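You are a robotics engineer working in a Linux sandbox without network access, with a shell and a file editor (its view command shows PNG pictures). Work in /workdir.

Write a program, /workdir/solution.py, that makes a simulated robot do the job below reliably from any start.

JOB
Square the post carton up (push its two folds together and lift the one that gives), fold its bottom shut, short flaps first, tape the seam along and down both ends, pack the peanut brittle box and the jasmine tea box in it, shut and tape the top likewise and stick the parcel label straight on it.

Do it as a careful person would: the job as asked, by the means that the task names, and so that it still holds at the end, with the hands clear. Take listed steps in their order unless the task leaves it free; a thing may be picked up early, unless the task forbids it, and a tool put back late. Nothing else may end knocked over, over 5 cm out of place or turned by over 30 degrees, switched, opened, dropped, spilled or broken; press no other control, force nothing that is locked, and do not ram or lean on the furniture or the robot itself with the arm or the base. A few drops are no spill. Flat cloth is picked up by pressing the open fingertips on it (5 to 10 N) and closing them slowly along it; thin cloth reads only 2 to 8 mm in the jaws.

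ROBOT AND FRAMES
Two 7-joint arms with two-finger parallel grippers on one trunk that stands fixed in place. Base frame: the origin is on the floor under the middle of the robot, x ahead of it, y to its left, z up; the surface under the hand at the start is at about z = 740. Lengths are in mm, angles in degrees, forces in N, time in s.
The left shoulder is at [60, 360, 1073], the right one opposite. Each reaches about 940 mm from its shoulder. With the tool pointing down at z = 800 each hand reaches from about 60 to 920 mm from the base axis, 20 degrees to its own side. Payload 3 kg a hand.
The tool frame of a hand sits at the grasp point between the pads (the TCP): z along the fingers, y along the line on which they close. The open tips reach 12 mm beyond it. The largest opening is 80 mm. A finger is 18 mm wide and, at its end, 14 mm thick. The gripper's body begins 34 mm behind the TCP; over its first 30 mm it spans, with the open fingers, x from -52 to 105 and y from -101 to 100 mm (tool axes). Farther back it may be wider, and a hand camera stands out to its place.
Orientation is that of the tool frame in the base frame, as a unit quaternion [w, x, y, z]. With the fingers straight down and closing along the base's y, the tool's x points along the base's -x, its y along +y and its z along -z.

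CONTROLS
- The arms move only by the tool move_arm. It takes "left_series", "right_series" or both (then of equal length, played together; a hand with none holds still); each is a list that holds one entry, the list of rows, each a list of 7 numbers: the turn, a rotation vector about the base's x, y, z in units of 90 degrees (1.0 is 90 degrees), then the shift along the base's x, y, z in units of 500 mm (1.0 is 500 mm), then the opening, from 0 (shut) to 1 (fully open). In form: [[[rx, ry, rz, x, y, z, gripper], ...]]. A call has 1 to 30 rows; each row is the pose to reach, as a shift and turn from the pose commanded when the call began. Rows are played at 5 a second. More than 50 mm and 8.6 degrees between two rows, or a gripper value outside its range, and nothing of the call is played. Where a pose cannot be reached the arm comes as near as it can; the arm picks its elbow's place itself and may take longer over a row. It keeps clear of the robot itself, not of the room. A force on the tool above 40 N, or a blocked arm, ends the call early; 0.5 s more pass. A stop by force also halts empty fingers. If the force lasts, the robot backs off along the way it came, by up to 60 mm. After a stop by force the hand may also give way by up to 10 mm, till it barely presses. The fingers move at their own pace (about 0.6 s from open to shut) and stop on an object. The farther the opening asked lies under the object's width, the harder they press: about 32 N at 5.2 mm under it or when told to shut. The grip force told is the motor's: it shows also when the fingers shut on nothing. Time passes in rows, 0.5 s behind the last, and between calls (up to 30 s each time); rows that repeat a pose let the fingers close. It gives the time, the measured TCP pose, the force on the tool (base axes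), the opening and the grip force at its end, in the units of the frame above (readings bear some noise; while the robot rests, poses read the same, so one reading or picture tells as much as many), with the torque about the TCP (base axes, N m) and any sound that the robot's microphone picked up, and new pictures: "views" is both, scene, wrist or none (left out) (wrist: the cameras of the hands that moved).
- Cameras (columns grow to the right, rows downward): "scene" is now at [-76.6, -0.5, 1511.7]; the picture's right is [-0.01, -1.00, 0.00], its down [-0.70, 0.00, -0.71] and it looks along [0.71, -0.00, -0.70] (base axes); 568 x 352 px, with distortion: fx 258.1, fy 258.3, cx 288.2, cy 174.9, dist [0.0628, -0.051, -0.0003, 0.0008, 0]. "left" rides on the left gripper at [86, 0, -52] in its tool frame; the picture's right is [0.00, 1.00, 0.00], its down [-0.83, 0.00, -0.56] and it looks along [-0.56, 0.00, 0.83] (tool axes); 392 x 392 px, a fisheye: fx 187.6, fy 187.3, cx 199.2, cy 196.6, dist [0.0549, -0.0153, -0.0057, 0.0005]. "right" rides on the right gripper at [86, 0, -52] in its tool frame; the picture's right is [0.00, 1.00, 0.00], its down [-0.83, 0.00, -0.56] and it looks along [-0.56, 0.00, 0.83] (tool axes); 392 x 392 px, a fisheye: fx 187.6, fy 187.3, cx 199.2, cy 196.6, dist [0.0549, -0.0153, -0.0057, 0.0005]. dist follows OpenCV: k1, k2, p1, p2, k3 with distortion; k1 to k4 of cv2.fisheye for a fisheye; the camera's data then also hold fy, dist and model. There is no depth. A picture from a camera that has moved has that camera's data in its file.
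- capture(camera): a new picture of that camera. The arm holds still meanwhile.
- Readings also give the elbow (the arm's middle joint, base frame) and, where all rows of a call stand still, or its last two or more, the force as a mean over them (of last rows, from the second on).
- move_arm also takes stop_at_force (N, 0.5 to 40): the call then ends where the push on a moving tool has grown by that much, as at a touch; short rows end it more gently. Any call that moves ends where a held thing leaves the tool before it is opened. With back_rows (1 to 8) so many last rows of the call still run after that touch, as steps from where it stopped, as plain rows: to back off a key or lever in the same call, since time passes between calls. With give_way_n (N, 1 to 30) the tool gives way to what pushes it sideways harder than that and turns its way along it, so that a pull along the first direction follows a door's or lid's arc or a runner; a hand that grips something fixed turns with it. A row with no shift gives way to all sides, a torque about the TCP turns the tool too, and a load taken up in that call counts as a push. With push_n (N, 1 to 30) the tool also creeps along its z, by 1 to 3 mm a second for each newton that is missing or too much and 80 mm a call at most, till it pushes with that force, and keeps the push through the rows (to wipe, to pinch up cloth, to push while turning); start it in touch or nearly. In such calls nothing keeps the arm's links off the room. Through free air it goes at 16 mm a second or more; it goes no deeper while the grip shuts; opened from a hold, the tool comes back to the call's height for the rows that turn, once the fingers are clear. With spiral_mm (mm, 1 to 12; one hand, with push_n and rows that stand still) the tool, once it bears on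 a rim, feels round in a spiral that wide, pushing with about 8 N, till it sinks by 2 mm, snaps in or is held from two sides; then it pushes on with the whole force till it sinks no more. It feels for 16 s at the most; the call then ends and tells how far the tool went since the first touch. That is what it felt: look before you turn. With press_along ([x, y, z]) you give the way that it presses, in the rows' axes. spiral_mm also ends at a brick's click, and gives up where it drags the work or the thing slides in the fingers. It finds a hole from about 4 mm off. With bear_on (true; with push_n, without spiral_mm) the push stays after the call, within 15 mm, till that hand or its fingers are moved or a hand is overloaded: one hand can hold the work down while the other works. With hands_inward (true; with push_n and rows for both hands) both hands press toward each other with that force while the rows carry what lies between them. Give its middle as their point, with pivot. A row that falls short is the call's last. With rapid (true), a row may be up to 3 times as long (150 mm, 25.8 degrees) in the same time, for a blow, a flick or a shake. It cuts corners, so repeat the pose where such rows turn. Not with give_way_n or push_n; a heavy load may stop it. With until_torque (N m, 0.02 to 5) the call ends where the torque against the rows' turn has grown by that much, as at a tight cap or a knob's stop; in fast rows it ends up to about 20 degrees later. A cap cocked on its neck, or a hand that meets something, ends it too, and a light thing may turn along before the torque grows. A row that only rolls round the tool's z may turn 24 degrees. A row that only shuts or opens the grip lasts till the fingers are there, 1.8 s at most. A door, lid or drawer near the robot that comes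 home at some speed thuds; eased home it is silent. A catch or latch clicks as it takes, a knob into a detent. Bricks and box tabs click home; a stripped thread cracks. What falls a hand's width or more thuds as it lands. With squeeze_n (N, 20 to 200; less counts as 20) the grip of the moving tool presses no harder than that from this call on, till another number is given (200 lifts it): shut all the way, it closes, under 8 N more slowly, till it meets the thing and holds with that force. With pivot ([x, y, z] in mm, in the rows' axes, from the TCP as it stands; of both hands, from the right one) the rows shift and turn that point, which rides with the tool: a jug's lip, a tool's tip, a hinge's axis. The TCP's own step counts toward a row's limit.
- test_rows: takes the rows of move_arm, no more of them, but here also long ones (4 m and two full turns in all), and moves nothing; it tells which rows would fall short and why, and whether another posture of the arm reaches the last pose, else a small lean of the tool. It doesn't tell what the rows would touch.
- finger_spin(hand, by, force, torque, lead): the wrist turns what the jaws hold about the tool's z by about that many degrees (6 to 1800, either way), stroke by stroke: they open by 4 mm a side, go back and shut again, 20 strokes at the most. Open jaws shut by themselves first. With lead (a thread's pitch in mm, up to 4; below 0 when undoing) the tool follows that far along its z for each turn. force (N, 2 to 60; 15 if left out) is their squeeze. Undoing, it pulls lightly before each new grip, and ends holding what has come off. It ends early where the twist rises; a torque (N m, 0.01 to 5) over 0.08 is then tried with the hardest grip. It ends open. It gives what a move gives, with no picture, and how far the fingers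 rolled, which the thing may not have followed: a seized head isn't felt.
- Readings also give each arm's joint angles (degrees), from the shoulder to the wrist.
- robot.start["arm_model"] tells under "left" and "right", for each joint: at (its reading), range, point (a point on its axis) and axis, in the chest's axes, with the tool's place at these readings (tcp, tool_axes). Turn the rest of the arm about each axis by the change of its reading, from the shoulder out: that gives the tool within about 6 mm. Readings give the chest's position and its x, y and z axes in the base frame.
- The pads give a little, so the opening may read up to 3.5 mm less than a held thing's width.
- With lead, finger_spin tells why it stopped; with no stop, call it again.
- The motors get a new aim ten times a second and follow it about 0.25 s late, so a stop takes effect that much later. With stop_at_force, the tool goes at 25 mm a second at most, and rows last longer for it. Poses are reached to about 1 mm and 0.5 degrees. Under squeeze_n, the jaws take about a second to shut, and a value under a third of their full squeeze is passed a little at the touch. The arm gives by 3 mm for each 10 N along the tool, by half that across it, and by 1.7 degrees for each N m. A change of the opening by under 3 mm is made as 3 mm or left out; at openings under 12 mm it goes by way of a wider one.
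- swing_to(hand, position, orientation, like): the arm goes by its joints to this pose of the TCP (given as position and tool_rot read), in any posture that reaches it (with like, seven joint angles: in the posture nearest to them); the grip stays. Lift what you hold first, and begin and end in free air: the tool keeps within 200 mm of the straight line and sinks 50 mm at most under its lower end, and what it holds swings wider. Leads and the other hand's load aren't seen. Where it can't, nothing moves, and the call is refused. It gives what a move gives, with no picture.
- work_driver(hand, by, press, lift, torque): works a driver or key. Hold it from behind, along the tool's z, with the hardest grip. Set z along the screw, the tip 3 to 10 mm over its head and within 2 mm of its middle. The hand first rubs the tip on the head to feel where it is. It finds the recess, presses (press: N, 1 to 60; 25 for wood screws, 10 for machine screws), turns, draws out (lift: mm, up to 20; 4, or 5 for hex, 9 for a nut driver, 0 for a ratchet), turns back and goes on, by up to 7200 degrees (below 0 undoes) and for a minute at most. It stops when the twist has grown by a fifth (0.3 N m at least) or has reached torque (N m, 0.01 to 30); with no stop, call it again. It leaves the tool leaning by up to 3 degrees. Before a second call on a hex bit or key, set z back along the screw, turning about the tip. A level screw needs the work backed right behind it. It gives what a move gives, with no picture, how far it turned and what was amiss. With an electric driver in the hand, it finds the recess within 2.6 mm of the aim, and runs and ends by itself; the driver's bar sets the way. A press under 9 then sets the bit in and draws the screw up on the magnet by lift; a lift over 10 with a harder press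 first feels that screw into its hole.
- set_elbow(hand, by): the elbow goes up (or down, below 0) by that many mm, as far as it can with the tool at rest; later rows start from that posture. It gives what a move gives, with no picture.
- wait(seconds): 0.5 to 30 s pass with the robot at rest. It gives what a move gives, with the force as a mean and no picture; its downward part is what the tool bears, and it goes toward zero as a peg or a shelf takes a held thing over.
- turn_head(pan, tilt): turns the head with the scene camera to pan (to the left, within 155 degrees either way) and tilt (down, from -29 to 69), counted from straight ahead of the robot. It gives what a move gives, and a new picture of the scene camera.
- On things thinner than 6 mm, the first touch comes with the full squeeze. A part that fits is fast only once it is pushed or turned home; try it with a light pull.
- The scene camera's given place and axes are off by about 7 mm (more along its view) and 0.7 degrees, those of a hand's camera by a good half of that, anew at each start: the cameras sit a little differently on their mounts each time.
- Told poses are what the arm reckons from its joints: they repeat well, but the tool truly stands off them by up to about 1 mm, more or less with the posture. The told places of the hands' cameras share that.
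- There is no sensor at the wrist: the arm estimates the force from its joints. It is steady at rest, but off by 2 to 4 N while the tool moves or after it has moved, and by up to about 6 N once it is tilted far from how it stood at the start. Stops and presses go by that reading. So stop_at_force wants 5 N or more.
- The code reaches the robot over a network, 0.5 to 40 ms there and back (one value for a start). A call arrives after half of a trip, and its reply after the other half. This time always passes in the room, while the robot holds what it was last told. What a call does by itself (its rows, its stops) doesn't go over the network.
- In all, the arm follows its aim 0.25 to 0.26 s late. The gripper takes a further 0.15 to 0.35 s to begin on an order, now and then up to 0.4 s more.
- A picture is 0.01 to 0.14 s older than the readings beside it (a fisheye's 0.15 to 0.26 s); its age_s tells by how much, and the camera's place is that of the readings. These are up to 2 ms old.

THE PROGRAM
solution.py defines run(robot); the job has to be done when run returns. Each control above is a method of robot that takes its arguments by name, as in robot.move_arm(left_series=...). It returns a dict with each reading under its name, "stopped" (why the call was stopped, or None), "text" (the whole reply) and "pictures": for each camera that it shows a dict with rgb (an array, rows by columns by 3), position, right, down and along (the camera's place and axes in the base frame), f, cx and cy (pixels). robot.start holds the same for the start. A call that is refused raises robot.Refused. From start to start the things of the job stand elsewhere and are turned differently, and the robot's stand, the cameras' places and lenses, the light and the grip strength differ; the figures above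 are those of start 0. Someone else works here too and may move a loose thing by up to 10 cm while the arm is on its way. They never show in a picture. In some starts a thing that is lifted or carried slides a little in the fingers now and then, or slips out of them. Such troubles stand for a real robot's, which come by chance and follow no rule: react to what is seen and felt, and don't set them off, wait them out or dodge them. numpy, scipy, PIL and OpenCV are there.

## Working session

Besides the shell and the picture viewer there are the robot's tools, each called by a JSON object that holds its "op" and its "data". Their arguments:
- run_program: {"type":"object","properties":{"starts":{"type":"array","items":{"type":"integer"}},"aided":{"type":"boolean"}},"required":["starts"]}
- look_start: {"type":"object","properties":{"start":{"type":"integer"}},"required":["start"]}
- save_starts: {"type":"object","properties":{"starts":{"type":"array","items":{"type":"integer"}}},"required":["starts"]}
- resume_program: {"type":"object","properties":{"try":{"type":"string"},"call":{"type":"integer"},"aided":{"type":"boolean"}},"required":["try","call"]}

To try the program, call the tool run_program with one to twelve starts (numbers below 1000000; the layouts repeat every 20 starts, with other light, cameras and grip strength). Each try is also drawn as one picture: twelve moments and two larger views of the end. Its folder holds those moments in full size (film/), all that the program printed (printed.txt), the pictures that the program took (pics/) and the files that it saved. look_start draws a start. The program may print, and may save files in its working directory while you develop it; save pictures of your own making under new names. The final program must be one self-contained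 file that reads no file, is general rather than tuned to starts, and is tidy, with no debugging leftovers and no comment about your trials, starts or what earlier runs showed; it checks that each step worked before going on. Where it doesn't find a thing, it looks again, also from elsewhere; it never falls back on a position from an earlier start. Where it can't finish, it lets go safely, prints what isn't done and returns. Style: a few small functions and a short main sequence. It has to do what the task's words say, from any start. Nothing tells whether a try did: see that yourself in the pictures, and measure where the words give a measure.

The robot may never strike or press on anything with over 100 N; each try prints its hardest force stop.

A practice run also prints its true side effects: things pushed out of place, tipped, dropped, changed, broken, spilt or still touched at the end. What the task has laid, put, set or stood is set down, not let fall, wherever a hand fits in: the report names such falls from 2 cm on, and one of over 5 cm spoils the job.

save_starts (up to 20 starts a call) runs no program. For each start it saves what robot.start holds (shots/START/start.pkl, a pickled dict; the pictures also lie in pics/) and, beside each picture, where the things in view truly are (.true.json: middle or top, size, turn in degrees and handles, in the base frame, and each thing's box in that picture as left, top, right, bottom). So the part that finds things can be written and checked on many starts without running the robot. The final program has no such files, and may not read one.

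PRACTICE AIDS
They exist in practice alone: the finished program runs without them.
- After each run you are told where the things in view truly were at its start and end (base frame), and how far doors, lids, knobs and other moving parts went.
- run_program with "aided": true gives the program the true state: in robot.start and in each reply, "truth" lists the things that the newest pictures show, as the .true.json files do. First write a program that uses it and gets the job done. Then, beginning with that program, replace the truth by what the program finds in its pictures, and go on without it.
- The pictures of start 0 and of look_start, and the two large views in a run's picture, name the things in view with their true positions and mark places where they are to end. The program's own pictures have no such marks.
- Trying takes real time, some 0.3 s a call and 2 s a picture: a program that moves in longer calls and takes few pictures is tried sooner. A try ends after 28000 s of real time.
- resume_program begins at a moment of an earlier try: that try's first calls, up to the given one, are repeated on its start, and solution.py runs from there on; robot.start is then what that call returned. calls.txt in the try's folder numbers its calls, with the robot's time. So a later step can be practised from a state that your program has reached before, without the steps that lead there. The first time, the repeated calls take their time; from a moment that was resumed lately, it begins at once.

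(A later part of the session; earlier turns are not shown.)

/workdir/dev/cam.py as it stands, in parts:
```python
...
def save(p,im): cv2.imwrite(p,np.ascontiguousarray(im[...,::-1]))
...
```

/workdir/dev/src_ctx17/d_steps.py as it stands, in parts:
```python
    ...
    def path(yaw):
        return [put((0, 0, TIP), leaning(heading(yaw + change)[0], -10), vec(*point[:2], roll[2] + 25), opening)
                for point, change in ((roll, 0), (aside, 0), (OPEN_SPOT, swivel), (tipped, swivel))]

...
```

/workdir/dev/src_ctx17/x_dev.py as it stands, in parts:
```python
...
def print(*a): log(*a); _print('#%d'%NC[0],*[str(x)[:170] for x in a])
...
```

{"op": "run_program", "data": {"starts": [300,301,302,303,304,305,306,307,308,309,310,311], "aided": false}}

```text
start 300: the program ran to its end; ended at 1225 s after 596 calls; force stops 0; side effects: none; picture: runs/158_start300/film.png
truly, at the start (base frame, mm): peanut brittle box middle [680.0, 133.0, 758.0], turned 58.0 degrees; post carton inside top [662.0, -85.0, 818.0], turned -101.0 degrees; jasmine tea box middle [794.0, 287.0, 760.0], turned 18.0 degrees; parcel label middle [789.0, 157.0, 815.0], turned -81.0 degrees; post carton back bottom flap middle [591.0, -224.0, 751.0], turned to 0.0 degrees (shut 90.0, open 0.0); post carton back wall middle [678.0, -240.0, 751.0], turned to 178.0 degrees (shut 90.0, open 0.0); post carton back top flap middle [766.0, -256.0, 751.0], turned to 0.0 degrees (shut 90.0, open 0.0); post carton front bottom flap middle [618.0, -76.0, 742.0], turned to 0.0 degrees (shut 90.0, open 0.0); post carton left bottom flap middle [629.0, -43.0, 748.0], turned to 0.0 degrees (shut 90.0, open 0.0); post carton left wall middle [712.0, -58.0, 748.0],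 turned to 2.0 degrees (shut 90.0, open 0.0); post carton front top flap middle [793.0, -109.0, 742.0], turned to 0.0 degrees (shut 90.0, open 0.0); post carton left top flap middle [796.0, -74.0, 748.0], turned to 0.0 degrees (shut 90.0, open 0.0); leaflet middle [951.0, -163.0, 873.0], turned -102.0 degrees; label feeder middle [815.0, 161.0, 777.0], turned -81.0 degrees; red tape gun middle [716.0, -524.0, 769.0], turned 5.0 degrees
truly, at the end (base frame, mm): post carton middle [615.0, -314.0, 792.0], turned -172.0 degrees; parcel label middle [598.0, -208.0, 845.0], turned -82.0 degrees; post carton right top flap middle [531.0, -248.0, 839.0], turned to 89.8 degrees (shut 90.0, open 0.0)
truly, parts that move: post carton back bottom flap turns from 90 (shut) to 0 (open) degrees: 0 at the start, -2.1 to 90.3 on the way, 90 at the end; post carton back wall turns from 90 (shut) to 0 (open) degrees: 178 at the start, 47 to 178 on the way, 90.2 at the end; post carton back top flap turns from 90 (shut) to 0 (open) degrees: 0 at the start, -60.3 to 90.3 on the way, 90.1 at the end; post carton front bottom flap turns from 90 (shut) to 0 (open) degrees: 0 at the start, -1.5 to 90.3 on the way, 90 at the end; post carton left bottom flap turns from 90 (shut) to 0 (open) degrees: 0 at the start, 0 to 119.9 on the way, 89.7 at the end; post carton left wall turns from 90 (shut) to 0 (open) degrees: 2 at the start, 2 to 133 on the way, 89.8 at the end; post carton front top flap turns from 90 (shut) to 0 (open) degrees: 0 at the start, -62.5 to 90.3 on the way, 90.1 at the end; post carton left top flap turns from 90 (shut) to 0 (open) degrees: 0 at the start, -0.2 to 121.2 on the way, 89.8 at the end
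Backing off: stopped in row 7 (left hand): the force on the tool changed by as much as was asked; the commanded pose now lies on the row's line, as far along as the tool got

start 301: the program ran to its end; ended at 1134 s after 556 calls; force stops 0; side effects: none; picture: runs/158_start301/film.png
truly, at the start (base frame, mm): post carton middle [507.0, -301.0, 742.0], turned -95.0 degrees; peanut brittle box middle [493.0, -20.0, 758.0], turned -157.0 degrees; post carton inside top [463.0, -297.0, 818.0], turned -95.0 degrees; jasmine tea box middle [443.0, 147.0, 760.0], turned -24.0 degrees; parcel label middle [639.0, 0.0, 815.0], turned -73.0 degrees; post carton front bottom flap middle [419.0, -294.0, 742.0], turned to 0.0 degrees (shut 90.0, open 0.0); post carton left bottom flap middle [426.0, -259.0, 748.0], turned to 0.0 degrees (shut 90.0, open 0.0); post carton back bottom flap middle [407.0, -443.0, 751.0], turned to 0.0 degrees (shut 90.0, open 0.0); post carton left wall middle [510.0, -266.0, 748.0], turned to 2.0 degrees (shut 90.0, open 0.0); post carton back wall middle [495.0, -450.0, 751.0], turned to 178.0 degrees (shut 90.0, open 0.0); post carton left top flap middle [595.0, -273.0, 748.0], turned to 0.0 degrees (shut 90.0, open 0.0); post carton front top flap middle [596.0, -308.0, 742.0], turned to 0.0 degrees (shut 90.0, open 0.0); post carton back top flap middle [584.0, -458.0, 751.0], turned to 0.0 degrees (shut 90.0, open 0.0); label feeder middle [664.0, 8.0, 777.0], turned -73.0 degrees
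truly, at the end (base frame, mm): post carton middle [570.0, -300.0, 792.0], turned -167.0 degrees; parcel label middle [550.0, -196.0, 845.0], turned -76.0 degrees; post carton right top flap middle [481.0, -242.0, 839.0], turned to 89.8 degrees (shut 90.0, open 0.0); post carton front top flap middle [562.0, -263.0, 843.0], turned to 90.2 degrees (shut 90.0, open 0.0)
truly, parts that move: post carton front bottom flap turns from 90 (shut) to 0 (open) degrees: 0 at the start, -1.5 to 90.3 on the way, 90 at the end; post carton left bottom flap turns from 90 (shut) to 0 (open) degrees: 0 at the start, 0 to 120.9 on the way, 89.7 at the end; post carton back bottom flap turns from 90 (shut) to 0 (open) degrees: 0 at the start, -2.1 to 90.3 on the way, 90 at the end; post carton left wall turns from 90 (shut) to 0 (open) degrees: 2 at the start, 2 to 132.9 on the way, 89.7 at the end; post carton back wall turns from 90 (shut) to 0 (open) degrees: 178 at the start, 47.1 to 178 on the way, 90.3 at the end; post carton left top flap turns from 90 (shut) to 0 (open) degrees: 0 at the start, -0.2 to 123.2 on the way, 89.8 at the end; post carton front top flap turns from 90 (shut) to 0 (open) degrees: 0 at the start, -61.9 to 90.3 on the way, 90.2 at the end; post carton back top flap turns from 90 (shut) to 0 (open) degrees: 0 at the start, -61.2 to 90.3 on the way, 90.2 at the end

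start 302: the program ran to its end; ended at 1240 s after 613 calls; force stops 0; side effects: none; picture: runs/158_start302/film.png
truly, at the start (base frame, mm): post carton middle [592.0, -225.0, 742.0], turned -90.0 degrees; peanut brittle box middle [471.0, -29.0, 758.0], turned 86.0 degrees; post carton inside top [547.0, -225.0, 818.0], turned -90.0 degrees; jasmine tea box middle [509.0, 124.0, 760.0], turned -20.0 degrees; parcel label middle [667.0, 30.0, 815.0], turned -90.0 degrees; post carton back bottom flap middle [503.0, -375.0, 751.0], turned to 0.0 degrees (shut 90.0, open 0.0); post carton back wall middle [592.0, -375.0, 751.0], turned to 178.0 degrees (shut 90.0, open 0.0); post carton front bottom flap middle [503.0, -225.0, 742.0], turned to 0.0 degrees (shut 90.0, open 0.0); post carton left bottom flap middle [507.0, -190.0, 748.0], turned to 0.0 degrees (shut 90.0, open 0.0); label feeder middle [693.0, 30.0, 777.0], turned -90.0 degrees; post carton left wall middle [592.0, -190.0, 748.0], turned to 2.0 degrees (shut 90.0, open 0.0); post carton back top flap middle [681.0, -375.0, 751.0], turned to 0.0 degrees (shut 90.0, open 0.0); post carton front top flap middle [681.0, -225.0, 742.0], turned to 0.0 degrees (shut 90.0, open 0.0); post carton left top flap middle [677.0, -190.0, 748.0], turned to 0.0 degrees (shut 90.0, open 0.0); red tape gun middle [601.0, -636.0, 769.0], turned 10.0 degrees
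truly, at the end (base frame, mm): post carton middle [613.0, -315.0, 792.0], turned -172.0 degrees; parcel label middle [601.0, -209.0, 845.0], turned -82.0 degrees; red tape gun middle [601.0, -636.0, 769.0], turned 10.0 degrees; post carton right top flap middle [529.0, -249.0, 839.0], turned to 89.8 degrees (shut 90.0, open 0.0)
truly, parts that move: post carton back bottom flap turns from 90 (shut) to 0 (open) degrees: 0 at the start, -2.1 to 90.3 on the way, 90 at the end; post carton back wall turns from 90 (shut) to 0 (open) degrees: 178 at the start, 46.8 to 178 on the way, 90.2 at the end; post carton front bottom flap turns from 90 (shut) to 0 (open) degrees: 0 at the start, -1.5 to 90.3 on the way, 90 at the end; post carton left bottom flap turns from 90 (shut) to 0 (open) degrees: 0 at the start, 0 to 121.2 on the way, 89.7 at the end; post carton left wall turns from 90 (shut) to 0 (open) degrees: 2 at the start, 2 to 133.2 on the way, 89.8 at the end; post carton back top flap turns from 90 (shut) to 0 (open) degrees: 0 at the start, -59.6 to 90.3 on the way, 90.1 at the end; post carton front top flap turns from 90 (shut) to 0 (open) degrees: 0 at the start, -62.2 to 90.3 on the way, 90.1 at the end; post carton left top flap turns from 90 (shut) to 0 (open) degrees: 0 at the start, -0.1 to 124.6 on the way, 89.8 at the end
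Backing off: stopped in row 11 (right hand): the held thing left the tool; the commanded pose is now the measured one

start 303: the program ran to its end; ended at 1295 s after 645 calls; force stops 0; side effects: none; picture: runs/158_start303/film.png
truly, at the start (base frame, mm): post carton middle [612.0, -150.0, 742.0], turned -78.0 degrees; peanut brittle box middle [528.0, 64.0, 758.0], turned -20.0 degrees; post carton inside top [568.0, -160.0, 818.0], turned -78.0 degrees; jasmine tea box middle [608.0, 281.0, 760.0], turned -131.0 degrees; parcel label middle [679.0, 101.0, 815.0], turned -113.0 degrees; post carton back wall middle [644.0, -297.0, 751.0], turned to 178.0 degrees (shut 90.0, open 0.0); post carton back bottom flap middle [557.0, -316.0, 751.0], turned to 0.0 degrees (shut 90.0, open 0.0); post carton back top flap middle [730.0, -278.0, 751.0], turned to 0.0 degrees (shut 90.0, open 0.0); post carton front bottom flap middle [525.0, -169.0, 742.0], turned to 0.0 degrees (shut 90.0, open 0.0); post carton left wall middle [604.0, -116.0, 748.0], turned to 2.0 degrees (shut 90.0, open 0.0); post carton left bottom flap middle [521.0, -134.0, 748.0], turned to 0.0 degrees (shut 90.0, open 0.0); label feeder middle [703.0, 91.0, 777.0], turned -113.0 degrees; post carton front top flap middle [699.0, -131.0, 742.0], turned to 0.0 degrees (shut 90.0, open 0.0); post carton left top flap middle [687.0, -98.0, 748.0], turned to 0.0 degrees (shut 90.0, open 0.0); leaflet middle [953.0, -247.0, 873.0], turned -90.0 degrees; red tape gun middle [640.0, -573.0, 769.0], turned 0.0 degrees
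truly, at the end (base frame, mm): post carton middle [613.0, -314.0, 792.0], turned -173.0 degrees; parcel label middle [599.0, -212.0, 845.0], turned -83.0 degrees; post carton right top flap middle [530.0, -247.0, 839.0], turned to 89.8 degrees (shut 90.0, open 0.0)
truly, parts that move: post carton back wall turns from 90 (shut) to 0 (open) degrees: 178 at the start, 47.1 to 178 on the way, 90.2 at the end; post carton back bottom flap turns from 90 (shut) to 0 (open) degrees: 0 at the start, -2.1 to 90.3 on the way, 90 at the end; post carton back top flap turns from 90 (shut) to 0 (open) degrees: 0 at the start, -61.3 to 90.3 on the way, 90.1 at the end; post carton front bottom flap turns from 90 (shut) to 0 (open) degrees: 0 at the start, -1.5 to 90.3 on the way, 90 at the end; post carton left wall turns from 90 (shut) to 0 (open) degrees: 2 at the start, 2 to 132.9 on the way, 89.8 at the end; post carton left bottom flap turns from 90 (shut) to 0 (open) degrees: 0 at the start, -0.2 to 121.8 on the way, 89.7 at the end; post carton front top flap turns from 90 (shut) to 0 (open) degrees: 0 at the start, -62.1 to 90.3 on the way, 90.1 at the end; post carton left top flap turns from 90 (shut) to 0 (open) degrees: 0 at the start, -0.2 to 123.1 on the way, 89.8 at the end
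Backing off: the gun has slid in the fingers
Backing off: stopped in row 10 (left hand): the held thing left the tool; the commanded pose is now the measured one

start 304: the program ran to its end; ended at 1163 s after 579 calls; force stops 0; side effects: none; picture: runs/158_start304/film.png
truly, at the start (base frame, mm): post carton middle [548.0, -118.0, 742.0], turned -86.0 degrees; peanut brittle box middle [529.0, 107.0, 758.0], turned -19.0 degrees; post carton inside top [503.0, -120.0, 818.0], turned -86.0 degrees; jasmine tea box middle [497.0, 265.0, 760.0], turned 174.0 degrees; parcel label middle [656.0, 145.0, 815.0], turned -103.0 degrees; post carton back wall middle [557.0, -267.0, 751.0], turned to 178.0 degrees (shut 90.0, open 0.0); post carton left wall middle [546.0, -83.0, 748.0], turned to 2.0 degrees (shut 90.0, open 0.0); post carton front top flap middle [636.0, -112.0, 742.0], turned to 0.0 degrees (shut 90.0, open 0.0); post carton left top flap middle [630.0, -77.0, 748.0], turned to 0.0 degrees (shut 90.0, open 0.0); post carton back top flap middle [646.0, -262.0, 751.0], turned to 0.0 degrees (shut 90.0, open 0.0); post carton front bottom flap middle [459.0, -123.0, 742.0], turned to 0.0 degrees (shut 90.0, open 0.0); post carton left bottom flap middle [461.0, -88.0, 748.0], turned to 0.0 degrees (shut 90.0, open 0.0); post carton back bottom flap middle [469.0, -273.0, 751.0], turned to 0.0 degrees (shut 90.0, open 0.0); label feeder middle [682.0, 139.0, 777.0], turned -103.0 degrees; leaflet middle [906.0, -162.0, 873.0], turned -88.0 degrees; red tape gun middle [538.0, -517.0, 769.0], turned 21.0 degrees
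truly, at the end (base frame, mm): post carton middle [615.0, -315.0, 792.0], turned -173.0 degrees; parcel label middle [602.0, -208.0, 845.0], turned -83.0 degrees; red tape gun middle [540.0, -517.0, 769.0], turned 21.0 degrees; post carton right top flap middle [533.0, -248.0, 839.0], turned to 89.8 degrees (shut 90.0, open 0.0)
truly, parts that move: post carton back wall turns from 90 (shut) to 0 (open) degrees: 178 at the start, 46.7 to 178 on the way, 90.4 at the end; post carton left wall turns from 90 (shut) to 0 (open) degrees: 2 at the start, 2 to 133.3 on the way, 89.6 at the end; post carton front top flap turns from 90 (shut) to 0 (open) degrees: 0 at the start, -62.6 to 90.3 on the way, 90.1 at the end; post carton left top flap turns from 90 (shut) to 0 (open) degrees: 0 at the start, 0 to 123.4 on the way, 89.8 at the end; post carton back top flap turns from 90 (shut) to 0 (open) degrees: 0 at the start, -61.1 to 90.3 on the way, 90.1 at the end; post carton front bottom flap turns from 90 (shut) to 0 (open) degrees: 0 at the start, -1.5 to 90.3 on the way, 90 at the end; post carton left bottom flap turns from 90 (shut) to 0 (open) degrees: 0 at the start, 0 to 121.4 on the way, 89.7 at the end; post carton back bottom flap turns from 90 (shut) to 0 (open) degrees: 0 at the start, -2.1 to 90.3 on the way, 90 at the end
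Backing off: stopped in row 21 (right hand): the held thing left the tool; the commanded pose is now the measured one

start 305: the program ran to its end; ended at 1114 s after 556 calls; force stops 0; side effects: none; picture: runs/158_start305/film.png
truly, at the start (base frame, mm): peanut brittle box middle [559.0, 74.0, 758.0], turned 162.0 degrees; post carton inside top [613.0, -98.0, 818.0], turned -98.0 degrees; jasmine tea box middle [543.0, 230.0, 760.0], turned -156.0 degrees; parcel label middle [752.0, 164.0, 815.0], turned -112.0 degrees; post carton back bottom flap middle [549.0, -241.0, 751.0], turned to 0.0 degrees (shut 90.0, open 0.0); post carton back wall middle [638.0, -253.0, 751.0], turned to 178.0 degrees (shut 90.0, open 0.0); post carton back top flap middle [726.0, -264.0, 751.0], turned to 0.0 degrees (shut 90.0, open 0.0); post carton front bottom flap middle [569.0, -92.0, 742.0], turned to 0.0 degrees (shut 90.0, open 0.0); label feeder middle [776.0, 154.0, 777.0], turned -112.0 degrees; post carton left bottom flap middle [578.0, -58.0, 748.0], turned to 0.0 degrees (shut 90.0, open 0.0); post carton left wall middle [662.0, -69.0, 748.0], turned to 2.0 degrees (shut 90.0, open 0.0); post carton left top flap middle [746.0, -81.0, 748.0], turned to 0.0 degrees (shut 90.0, open 0.0)
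truly, at the end (base frame, mm): post carton middle [613.0, -314.0, 792.0], turned -173.0 degrees; parcel label middle [597.0, -212.0, 845.0], turned -83.0 degrees; post carton right top flap middle [530.0, -247.0, 839.0], turned to 89.8 degrees (shut 90.0, open 0.0)
truly, parts that move: post carton back bottom flap turns from 90 (shut) to 0 (open) degrees: 0 at the start, -2.1 to 90.3 on the way, 90 at the end; post carton back wall turns from 90 (shut) to 0 (open) degrees: 178 at the start, 47 to 178 on the way, 90.2 at the end; post carton back top flap turns from 90 (shut) to 0 (open) degrees: 0 at the start, -61.5 to 90.3 on the way, 90.1 at the end; post carton front bottom flap turns from 90 (shut) to 0 (open) degrees: 0 at the start, -1.5 to 90.3 on the way, 90 at the end; post carton left bottom flap turns from 90 (shut) to 0 (open) degrees: 0 at the start, 0 to 121.3 on the way, 89.7 at the end; post carton left wall turns from 90 (shut) to 0 (open) degrees: 2 at the start, 2 to 133 on the way, 89.8 at the end; post carton left top flap turns from 90 (shut) to 0 (open) degrees: 0 at the start, 0 to 123.4 on the way, 89.8 at the end; post carton front top flap turns from 90 (shut) to 0 (open) degrees: 0 at the start, -62.2 to 90.3 on the way, 90.1 at the end

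start 306: the program ran to its end; ended at 1209 s after 596 calls; force stops 0; side effects: none; picture: runs/158_start306/film.png
truly, at the start (base frame, mm): peanut brittle box middle [489.0, -53.0, 758.0], turned -86.0 degrees; post carton inside top [609.0, -260.0, 818.0], turned -78.0 degrees; jasmine tea box middle [535.0, 158.0, 760.0], turned -99.0 degrees; parcel label middle [639.0, 20.0, 815.0], turned -89.0 degrees; post carton back bottom flap middle [597.0, -416.0, 751.0], turned to 0.0 degrees (shut 90.0, open 0.0); post carton front bottom flap middle [566.0, -269.0, 742.0], turned to 0.0 degrees (shut 90.0, open 0.0); post carton back wall middle [684.0, -398.0, 751.0], turned to 178.0 degrees (shut 90.0, open 0.0); post carton left bottom flap middle [563.0, -234.0, 748.0], turned to 0.0 degrees (shut 90.0, open 0.0); post carton left wall middle [646.0, -217.0, 748.0], turned to 2.0 degrees (shut 90.0, open 0.0); label feeder middle [665.0, 21.0, 777.0], turned -89.0 degrees; post carton back top flap middle [771.0, -380.0, 751.0], turned to 0.0 degrees (shut 90.0, open 0.0); post carton front top flap middle [740.0, -233.0, 742.0], turned to 0.0 degrees (shut 90.0, open 0.0); post carton left top flap middle [729.0, -199.0, 748.0], turned to 0.0 degrees (shut 90.0, open 0.0); red tape gun middle [701.0, -674.0, 769.0], turned 29.0 degrees
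truly, at the end (base frame, mm): post carton middle [617.0, -317.0, 792.0], turned -173.0 degrees; parcel label middle [603.0, -213.0, 845.0], turned -83.0 degrees; post carton right top flap middle [534.0, -250.0, 839.0], turned to 89.8 degrees (shut 90.0, open 0.0)
truly, parts that move: post carton back bottom flap turns from 90 (shut) to 0 (open) degrees: 0 at the start, -2.1 to 90.3 on the way, 90 at the end; post carton front bottom flap turns from 90 (shut) to 0 (open) degrees: 0 at the start, -1.5 to 90.3 on the way, 90 at the end; post carton back wall turns from 90 (shut) to 0 (open) degrees: 178 at the start, 46.9 to 178 on the way, 90.2 at the end; post carton left bottom flap turns from 90 (shut) to 0 (open) degrees: 0 at the start, 0 to 121.1 on the way, 89.7 at the end; post carton left wall turns from 90 (shut) to 0 (open) degrees: 2 at the start, 2 to 133.1 on the way, 89.8 at the end; post carton back top flap turns from 90 (shut) to 0 (open) degrees: 0 at the start, -60.2 to 90.3 on the way, 90.1 at the end; post carton front top flap turns from 90 (shut) to 0 (open) degrees: 0 at the start, -62.4 to 90.3 on the way, 90 at the end; post carton left top flap turns from 90 (shut) to 0 (open) degrees: 0 at the start, 0 to 124.3 on the way, 89.8 at the end
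Backing off: stopped in row 24 (right hand): the held thing left the tool; the commanded pose is now the measured one

start 307: the program ran to its end; ended at 1155 s after 580 calls; force stops 0; side effects: none; picture: runs/158_start307/film.png
truly, at the start (base frame, mm): post carton middle [584.0, -109.0, 742.0], turned -74.0 degrees; peanut brittle box middle [597.0, 151.0, 758.0], turned -131.0 degrees; post carton inside top [541.0, -121.0, 818.0], turned -74.0 degrees; jasmine tea box middle [573.0, 309.0, 760.0], turned 90.0 degrees; parcel label middle [772.0, 175.0, 815.0], turned -118.0 degrees; post carton front bottom flap middle [499.0, -133.0, 742.0], turned to 0.0 degrees (shut 90.0, open 0.0); post carton left bottom flap middle [493.0, -98.0, 748.0], turned to 0.0 degrees (shut 90.0, open 0.0); post carton back bottom flap middle [539.0, -277.0, 751.0], turned to 0.0 degrees (shut 90.0, open 0.0); post carton left wall middle [575.0, -75.0, 748.0], turned to 2.0 degrees (shut 90.0, open 0.0); post carton back wall middle [624.0, -253.0, 751.0], turned to 178.0 degrees (shut 90.0, open 0.0); post carton left top flap middle [657.0, -52.0, 748.0], turned to 0.0 degrees (shut 90.0, open 0.0); post carton front top flap middle [670.0, -85.0, 742.0], turned to 0.0 degrees (shut 90.0, open 0.0); post carton back top flap middle [710.0, -230.0, 751.0], turned to 0.0 degrees (shut 90.0, open 0.0); label feeder middle [795.0, 163.0, 777.0], turned -118.0 degrees; red tape gun middle [705.0, -451.0, 769.0], turned 7.0 degrees
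truly, at the end (base frame, mm): post carton middle [618.0, -312.0, 792.0], turned -173.0 degrees; parcel label middle [604.0, -208.0, 845.0], turned -83.0 degrees; post carton right top flap middle [535.0, -244.0, 839.0], turned to 89.8 degrees (shut 90.0, open 0.0)
truly, parts that move: post carton front bottom flap turns from 90 (shut) to 0 (open) degrees: 0 at the start, -1.5 to 90.3 on the way, 90 at the end; post carton left bottom flap turns from 90 (shut) to 0 (open) degrees: 0 at the start, 0 to 119.9 on the way, 89.7 at the end; post carton back bottom flap turns from 90 (shut) to 0 (open) degrees: 0 at the start, -2.1 to 90.3 on the way, 90 at the end; post carton left wall turns from 90 (shut) to 0 (open) degrees: 2 at the start, 2 to 133 on the way, 89.7 at the end; post carton back wall turns from 90 (shut) to 0 (open) degrees: 178 at the start, 47.1 to 178 on the way, 90.3 at the end; post carton left top flap turns from 90 (shut) to 0 (open) degrees: 0 at the start, -0.1 to 121.8 on the way, 89.8 at the end; post carton front top flap turns from 90 (shut) to 0 (open) degrees: 0 at the start, -61.9 to 90.3 on the way, 90.1 at the end; post carton back top flap turns from 90 (shut) to 0 (open) degrees: 0 at the start, -61.2 to 90.3 on the way, 90.1 at the end

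start 308: the program ran to its end; ended at 1106 s after 542 calls; force stops 0; side effects: none; picture: runs/158_start308/film.png
truly, at the start (base frame, mm): post carton middle [570.0, -179.0, 742.0], turned -102.0 degrees; peanut brittle box middle [481.0, 61.0, 758.0], turned -27.0 degrees; post carton inside top [526.0, -169.0, 818.0], turned -102.0 degrees; jasmine tea box middle [609.0, 204.0, 760.0], turned -36.0 degrees; parcel label middle [742.0, 23.0, 815.0], turned -89.0 degrees; post carton back top flap middle [625.0, -344.0, 751.0], turned to 0.0 degrees (shut 90.0, open 0.0); post carton back wall middle [539.0, -325.0, 751.0], turned to 178.0 degrees (shut 90.0, open 0.0); post carton front top flap middle [656.0, -197.0, 742.0], turned to 0.0 degrees (shut 90.0, open 0.0); post carton left top flap middle [660.0, -162.0, 748.0], turned to 0.0 degrees (shut 90.0, open 0.0); post carton left wall middle [577.0, -144.0, 748.0], turned to 2.0 degrees (shut 90.0, open 0.0); post carton back bottom flap middle [452.0, -307.0, 751.0], turned to 0.0 degrees (shut 90.0, open 0.0); post carton front bottom flap middle [483.0, -160.0, 742.0], turned to 0.0 degrees (shut 90.0, open 0.0); post carton left bottom flap middle [494.0, -127.0, 748.0], turned to 0.0 degrees (shut 90.0, open 0.0); label feeder middle [768.0, 23.0, 777.0], turned -89.0 degrees; red tape gun middle [729.0, -556.0, 769.0], turned -2.0 degrees; leaflet middle [964.0, -191.0, 873.0], turned -93.0 degrees
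truly, at the end (base frame, mm): post carton middle [614.0, -314.0, 792.0], turned -174.0 degrees; parcel label middle [605.0, -210.0, 845.0], turned -84.0 degrees; post carton right top flap middle [532.0, -246.0, 839.0], turned to 89.8 degrees (shut 90.0, open 0.0)
truly, parts that move: post carton back top flap turns from 90 (shut) to 0 (open) degrees: 0 at the start, -59.6 to 90.3 on the way, 90.1 at the end; post carton back wall turns from 90 (shut) to 0 (open) degrees: 178 at the start, 47.1 to 178 on the way, 90.2 at the end; post carton front top flap turns from 90 (shut) to 0 (open) degrees: 0 at the start, -62.4 to 90.3 on the way, 90.1 at the end; post carton left top flap turns from 90 (shut) to 0 (open) degrees: 0 at the start, 0 to 122.5 on the way, 89.8 at the end; post carton left wall turns from 90 (shut) to 0 (open) degrees: 2 at the start, 2 to 132.9 on the way, 89.8 at the end; post carton back bottom flap turns from 90 (shut) to 0 (open) degrees: 0 at the start, -2.1 to 90.3 on the way, 90 at the end; post carton front bottom flap turns from 90 (shut) to 0 (open) degrees: 0 at the start, -1.5 to 90.3 on the way, 90 at the end; post carton left bottom flap turns from 90 (shut) to 0 (open) degrees: 0 at the start, 0 to 122.5 on the way, 89.7 at the end

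start 309: the program ran to its end; ended at 1144 s after 565 calls; force stops 0; side effects: none; picture: runs/158_start309/film.png
truly, at the start (base frame, mm): post carton middle [569.0, -109.0, 742.0], turned -100.0 degrees; peanut brittle box middle [418.0, 150.0, 758.0], turned 177.0 degrees; post carton inside top [525.0, -101.0, 818.0], turned -100.0 degrees; jasmine tea box middle [502.0, 292.0, 760.0], turned -157.0 degrees; parcel label middle [584.0, 135.0, 815.0], turned -94.0 degrees; post carton back wall middle [542.0, -256.0, 751.0], turned to 178.0 degrees (shut 90.0, open 0.0); post carton back top flap middle [630.0, -272.0, 751.0], turned to 0.0 degrees (shut 90.0, open 0.0); post carton back bottom flap middle [455.0, -241.0, 751.0], turned to 0.0 degrees (shut 90.0, open 0.0); label feeder middle [609.0, 134.0, 777.0], turned -94.0 degrees; post carton front top flap middle [656.0, -125.0, 742.0], turned to 0.0 degrees (shut 90.0, open 0.0); post carton left wall middle [575.0, -74.0, 748.0], turned to 2.0 degrees (shut 90.0, open 0.0); post carton left top flap middle [659.0, -90.0, 748.0], turned to 0.0 degrees (shut 90.0, open 0.0); post carton front bottom flap middle [482.0, -93.0, 742.0], turned to 0.0 degrees (shut 90.0, open 0.0); red tape gun middle [499.0, -435.0, 769.0], turned -6.0 degrees; leaflet middle [824.0, -150.0, 873.0], turned -92.0 degrees; post carton left bottom flap middle [492.0, -59.0, 748.0], turned to 0.0 degrees (shut 90.0, open 0.0)
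truly, at the end (base frame, mm): post carton middle [562.0, -290.0, 792.0], turned -167.0 degrees; parcel label middle [541.0, -186.0, 845.0], turned -77.0 degrees; red tape gun middle [499.0, -436.0, 769.0], turned -7.0 degrees; post carton right top flap middle [474.0, -231.0, 839.0], turned to 89.8 degrees (shut 90.0, open 0.0); post carton front top flap middle [554.0, -253.0, 843.0], turned to 90.1 degrees (shut 90.0, open 0.0)
truly, parts that move: post carton back wall turns from 90 (shut) to 0 (open) degrees: 178 at the start, 47.3 to 178 on the way, 90.2 at the end; post carton back top flap turns from 90 (shut) to 0 (open) degrees: 0 at the start, -61.6 to 90.3 on the way, 90.1 at the end; post carton back bottom flap turns from 90 (shut) to 0 (open) degrees: 0 at the start, -2.1 to 90.3 on the way, 90 at the end; post carton front top flap turns from 90 (shut) to 0 (open) degrees: 0 at the start, -62.4 to 90.3 on the way, 90.1 at the end; post carton left wall turns from 90 (shut) to 0 (open) degrees: 2 at the start, 2 to 132.7 on the way, 89.8 at the end; post carton left top flap turns from 90 (shut) to 0 (open) degrees: 0 at the start, -0.1 to 121.6 on the way, 89.8 at the end; post carton front bottom flap turns from 90 (shut) to 0 (open) degrees: 0 at the start, -1.5 to 90.3 on the way, 90 at the end; post carton left bottom flap turns from 90 (shut) to 0 (open) degrees: 0 at the start, 0 to 122.1 on the way, 89.7 at the end

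start 310: the program ran to its end; ended at 1117 s after 559 calls; force stops 0; side effects: none; picture: runs/158_start310/film.png
truly, at the start (base frame, mm): post carton middle [528.0, -133.0, 742.0], turned -62.0 degrees; peanut brittle box middle [540.0, 50.0, 758.0], turned 6.0 degrees; post carton inside top [489.0, -154.0, 818.0], turned -62.0 degrees; jasmine tea box middle [542.0, 150.0, 760.0], turned 55.0 degrees; parcel label middle [688.0, 23.0, 815.0], turned -94.0 degrees; post carton back wall middle [599.0, -265.0, 751.0], turned to 178.0 degrees (shut 90.0, open 0.0); post carton back top flap middle [677.0, -222.0, 751.0], turned to 0.0 degrees (shut 90.0, open 0.0); post carton back bottom flap middle [521.0, -307.0, 751.0], turned to 0.0 degrees (shut 90.0, open 0.0); label feeder middle [713.0, 21.0, 777.0], turned -94.0 degrees; post carton front top flap middle [606.0, -91.0, 742.0], turned to 0.0 degrees (shut 90.0, open 0.0); post carton left top flap middle [586.0, -62.0, 748.0], turned to 0.0 degrees (shut 90.0, open 0.0); post carton left wall middle [511.0, -102.0, 748.0], turned to 2.0 degrees (shut 90.0, open 0.0); post carton front bottom flap middle [450.0, -175.0, 742.0], turned to 0.0 degrees (shut 90.0, open 0.0); leaflet middle [932.0, -218.0, 873.0], turned -84.0 degrees; post carton left bottom flap middle [437.0, -142.0, 748.0], turned to 0.0 degrees (shut 90.0, open 0.0); red tape gun middle [613.0, -559.0, 769.0], turned 0.0 degrees
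truly, at the end (base frame, mm): post carton middle [618.0, -315.0, 792.0], turned -173.0 degrees; parcel label middle [613.0, -208.0, 845.0], turned -83.0 degrees; red tape gun middle [614.0, -558.0, 769.0], turned 0.0 degrees; post carton right top flap middle [535.0, -247.0, 839.0], turned to 89.8 degrees (shut 90.0, open 0.0)
truly, parts that move: post carton back wall turns from 90 (shut) to 0 (open) degrees: 178 at the start, 46.9 to 178 on the way, 90.4 at the end; post carton back top flap turns from 90 (shut) to 0 (open) degrees: 0 at the start, -61.4 to 90.3 on the way, 90.1 at the end; post carton back bottom flap turns from 90 (shut) to 0 (open) degrees: 0 at the start, -2.1 to 90.3 on the way, 90 at the end; post carton front top flap turns from 90 (shut) to 0 (open) degrees: 0 at the start, -62.3 to 90.3 on the way, 90.1 at the end; post carton left top flap turns from 90 (shut) to 0 (open) degrees: 0 at the start, -0.4 to 122.7 on the way, 89.8 at the end; post carton left wall turns from 90 (shut) to 0 (open) degrees: 2 at the start, 2 to 133.1 on the way, 89.6 at the end; post carton front bottom flap turns from 90 (shut) to 0 (open) degrees: 0 at the start, -1.5 to 90.3 on the way, 90 at the end; post carton left bottom flap turns from 90 (shut) to 0 (open) degrees: 0 at the start, 0 to 121.5 on the way, 89.7 at the end
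Backing off: stopped in row 6 (left hand): the force on the tool changed by as much as was asked; the commanded pose now lies on the row's line, as far along as the tool got

start 311: the program ran to its end; ended at 1142 s after 562 calls; force stops 0; side effects: none; picture: runs/158_start311/film.png
truly, at the start (base frame, mm): peanut brittle box middle [585.0, -10.0, 758.0], turned 75.0 degrees; post carton inside top [637.0, -201.0, 818.0], turned -108.0 degrees; jasmine tea box middle [627.0, 165.0, 760.0], turned -163.0 degrees; parcel label middle [783.0, 34.0, 815.0], turned -75.0 degrees; post carton back bottom flap middle [548.0, -330.0, 751.0], turned to 0.0 degrees (shut 90.0, open 0.0); post carton back wall middle [632.0, -358.0, 751.0], turned to 178.0 degrees (shut 90.0, open 0.0); post carton front bottom flap middle [595.0, -188.0, 742.0], turned to 0.0 degrees (shut 90.0, open 0.0); post carton back top flap middle [717.0, -386.0, 751.0], turned to 0.0 degrees (shut 90.0, open 0.0); post carton left bottom flap middle [610.0, -155.0, 748.0], turned to 0.0 degrees (shut 90.0, open 0.0); post carton left wall middle [690.0, -182.0, 748.0], turned to 2.0 degrees (shut 90.0, open 0.0); post carton left top flap middle [771.0, -209.0, 748.0], turned to 0.0 degrees (shut 90.0, open 0.0); red tape gun middle [701.0, -604.0, 769.0], turned -4.0 degrees; label feeder middle [808.0, 41.0, 777.0], turned -75.0 degrees
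truly, at the end (base frame, mm): post carton middle [624.0, -313.0, 792.0], turned -173.0 degrees; parcel label middle [612.0, -207.0, 845.0], turned -83.0 degrees
truly, parts that move: post carton back bottom flap turns from 90 (shut) to 0 (open) degrees: 0 at the start, -2.1 to 90.3 on the way, 90 at the end; post carton back wall turns from 90 (shut) to 0 (open) degrees: 178 at the start, 47.3 to 178 on the way, 90.2 at the end; post carton front bottom flap turns from 90 (shut) to 0 (open) degrees: 0 at the start, -1.5 to 90.3 on the way, 90 at the end; post carton back top flap turns from 90 (shut) to 0 (open) degrees: 0 at the start, -60.7 to 90.3 on the way, 90.1 at the end; post carton left bottom flap turns from 90 (shut) to 0 (open) degrees: 0 at the start, 0 to 121.9 on the way, 89.7 at the end; post carton left wall turns from 90 (shut) to 0 (open) degrees: 2 at the start, 2 to 132.7 on the way, 89.8 at the end; post carton left top flap turns from 90 (shut) to 0 (open) degrees: 0 at the start, -0.2 to 122.6 on the way, 89.8 at the end; post carton right bottom flap turns from 90 (shut) to 0 (open) degrees: -0 at the start, -0 to 119.9 on the way, 89.7 at the end
Backing off: stopped in row 30 (right hand): the held thing left the tool; the commanded pose is now the measured one
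```

```bash
cd /workdir; cat dev/ver.py; python3 dev/ver.py 158; grep -l "Not done" runs/158_*/printed.txt
```

```text
# montage of each run's tape checks (bottom near/far, top near/far) and last label look
import sys,glob,json,numpy as np
from PIL import Image,ImageDraw
ds=sorted(x for p in sys.argv[1:] for x in glob.glob('/workdir/runs/%s*'%p)); W=150; H=100; cells=[]
def wall(f):
    a=np.array(Image.open(f).convert('RGB').crop((139,108,259,178)).resize((W,H),Image.BICUBIC),float)
    return Image.fromarray(np.uint8(np.clip(a*150/a[35:50,35:115,0].mean(),0,255)))
for d in ds:
    fs=sorted(glob.glob(d+'/pics/*_right.png')); J=[json.load(open(f[:-4]+'.json')) for f in fs]; row=[]
    tp=[i for i,j in enumerate(J) if abs(j['right'][1])>0.9 and abs(j['along'][2]+0.83)<0.03 and j['position'][1]>-420 and j['position'][2]>1080 and i>6]
    for i in tp[:2]+tp[-2:]: row.append(wall(fs[i]))
    row.append(Image.open(fs[-1]).crop((165,85,335,198)).resize((W,H))); cells.append((d.split('start')[1]+' n%d'%len(tp),row))
im=Image.new('RGB',(W*10+10,H*((len(cells)+1)//2)))
for k,(n,row) in enumerate(cells):
    for i,c in enumerate(row): im.paste(c,((k%2)*(5*W+10)+i*W,k//2*H))
    ImageDraw.Draw(im).text(((k%2)*(5*W+10)+2,k//2*H+2),n,fill=(255,255,0))
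im.save('/tmp/m.png')
```

View /tmp/m.png

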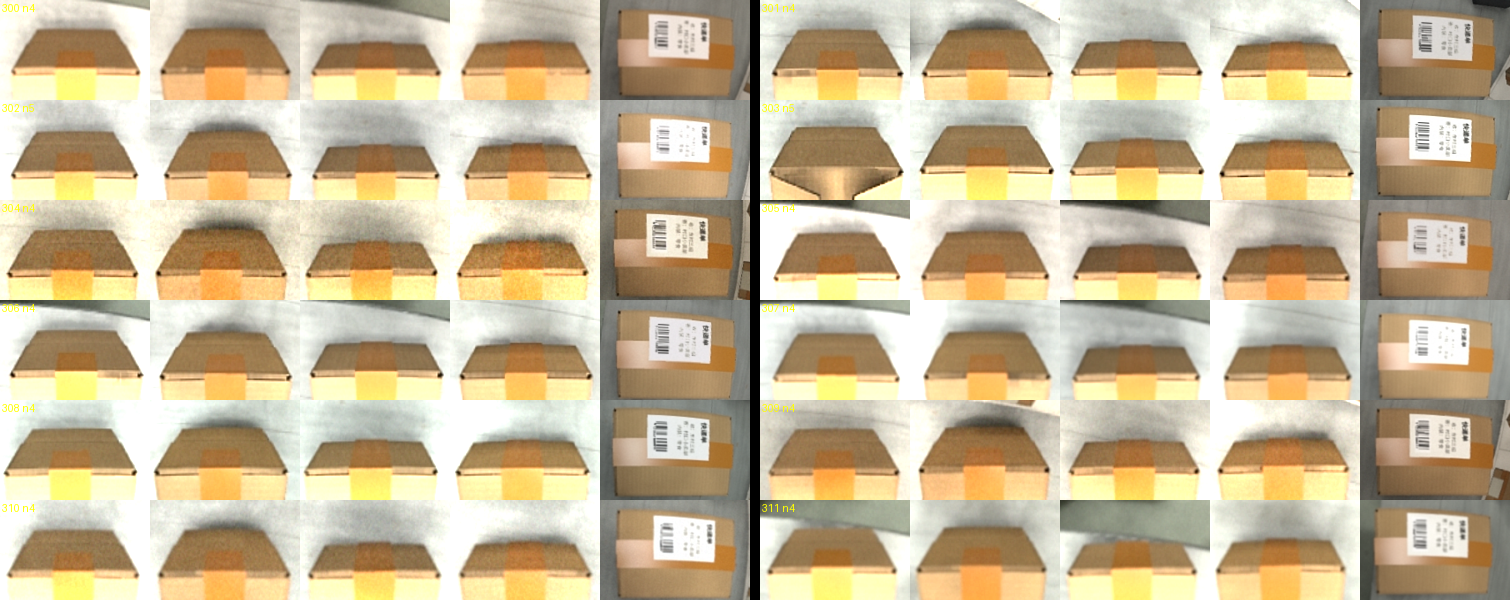

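```bash
cd /workdir/runs; head -5 158_start302/calls.txt | cut -c1-250; for s in 300 302 303 304 306 310 311; do echo "== $s"; grep -n -i "left the tool\|stopped" 158_start$s/calls.txt | cut -c1-200 | grep -v "as was asked" | head; done; ls 158_start302 158_start302/film
```

```text
1 1.1 s turn_head
2 2.2 s move_arm
3 4.2 s swing_to
4 5.1 s move_arm
5 6.9 s swing_to
== 300
== 302
== 303
== 304
== 306
== 310
== 311
158_start302:
calls.txt
film
film.png
pics
printed.txt
solution.py

158_start302/film:
00_0s.png
01_35s.png
02_58s.png
03_113s.png
04_184s.png
05_290s.png
06_416s.png
07_578s.png
08_713s.png
09_883s.png
10_1035s.png
11_1240s.png
```

```bash
cd /workdir; python3 - <<'E'
import glob,json,numpy as np,os
from PIL import Image,ImageDraw
cells=[]
for s in (300,302,303,304,306,310,311):
    d='runs/158_start%d'%s
    L=open(d+'/calls.txt').read().split('\n')
    waits=[l for l in L if l.endswith('wait')]
    fs=sorted(glob.glob(d+'/pics/*.png'))
    print(s,waits,len(fs),[os.path.basename(f) for f in fs[:3]])
print(open(glob.glob('runs/158_start302/pics/*.json')[5]).read()[:700])
E
```

```text
300 ['335 701.5 s wait'] 91 ['000_left.png', '000_right.png', '000_scene.png']
302 ['427 884.2 s wait'] 101 ['000_left.png', '000_right.png', '000_scene.png']
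303 ['180 338.0 s wait', '390 774.8 s wait'] 106 ['000_left.png', '000_right.png', '000_scene.png']
304 ['194 395.7 s wait'] 95 ['000_left.png', '000_right.png', '000_scene.png']
306 ['211 436.1 s wait'] 96 ['000_left.png', '000_right.png', '000_scene.png']
310 ['44 51.3 s wait'] 86 ['000_left.png', '000_right.png', '000_scene.png']
311 ['213 430.6 s wait'] 86 ['000_left.png', '000_right.png', '000_scene.png']
{"position": [596.1, -244.7, 1134.1], "right": [0.993, 0.118, 0.0022], "down": [0.114, -0.9632, 0.2434], "along": [0.0309, -0.2414, -0.9699], "f": 187.6, "cx": 199.2, "cy": 196.6, "fy": 187.3, "dist": [0.0549, -0.0153, -0.0057, 0.0005], "model": "fisheye", "age_s": 0.205}
```

```bash
cd /workdir; sed -n '372,412p' runs/158_start303/calls.txt | tr '\n' ';'; echo; ls runs/158_start303/pics/*.png | xargs -n1 basename | tr '\n' ' '; python3 - <<'E'
import glob,json,numpy as np,os
from PIL import Image,ImageDraw
d='runs/158_start303'
fs=sorted(glob.glob(d+'/pics/*.png'))
sel=fs[34:44]+fs[58:78]
im=Image.new('RGB',(10*160,3*160))
for i,f in enumerate(sel):
    c=Image.open(f).convert('RGB').resize((160,160)); ImageDraw.Draw(c).text((2,2),os.path.basename(f),fill=(255,255,0)); im.paste(c,(i%10*160,i//10*160))
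im.save('/tmp/m2.png')
E
```

```text
372 747.6 s move_arm;373 747.6 s capture;374 749.2 s move_arm;375 749.2 s capture;376 751.0 s move_arm;377 751.0 s capture;378 753.0 s move_arm;379 753.0 s capture;380 753.8 s move_arm;381 757.3 s swing_to;382 759.4 s move_arm;383 759.4 s capture;384 761.2 s move_arm;385 764.3 s swing_to;386 766.4 s move_arm;387 768.4 s move_arm;388 770.7 s move_arm;389 773.3 s move_arm;390 774.8 s wait;391 776.4 s move_arm;392 777.3 s move_arm;393 780.5 s swing_to;394 783.9 s swing_to;395 785.0 s move_arm;396 785.0 s capture;397 786.8 s move_arm;398 786.8 s capture;399 788.8 s move_arm;400 788.8 s capture;401 789.6 s move_arm;402 793.0 s swing_to;403 795.2 s move_arm;404 795.2 s capture;405 796.8 s move_arm;406 799.9 s swing_to;407 802.0 s move_arm;408 804.0 s move_arm;409 806.5 s move_arm;410 809.0 s move_arm;411 814.4 s swing_to;412 816.6 s move_arm;
000_left.png 000_right.png 000_scene.png 001_scene.png 006_scene.png 007_left.png 008_right.png 012_right.png 016_right.png 019_right.png 027_left.png 031_left.png 034_left.png 038_scene.png 039_scene.png 041_right.png 045_left.png 047_left.png 055_right.png 068_right.png 103_right.png 106_right.png 124_right.png 129_right.png 134_right.png 142_right.png 151_right.png 159_right.png 167_right.png 169_right.png 184_right.png 192_right.png 201_right.png 205_right.png 209_right.png 214_right.png 230_right.png 235_right.png 238_right.png 241_right.png 244_right.png 247_right.png 249_right.png 251_right.png 253_right.png 257_right.png 269_right.png 274_right.png 277_right.png 281_right.png 289_right.png 293_right.png 298_right.png 302_right.png 334_right.png 337_right.png 341_right.png 344_right.png 361_right.png 363_right.png 378_right.png 380_right.png 393_right.png 395_right.png 397_right.png 399_right.png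 404_left.png 423_right.png 425_right.png 427_right.png 429_right.png 433_left.png 446_right.png 449_right.png 451_right.png 455_left.png 472_right.png 474_right.png 488_right.png 490_right.png 505_right.png 509_right.png 513_right.png 522_right.png 530_right.png 538_right.png 547_right.png 549_right.png 562_right.png 570_right.png 578_right.png 582_right.png 586_right.png 590_right.png 621_right.png 624_right.png 627_right.png 631_right.png 634_left.png 642_left.png 649_right.png 662_right.png 664_right.png 666_right.png 701_right.png 703_right.png 
```

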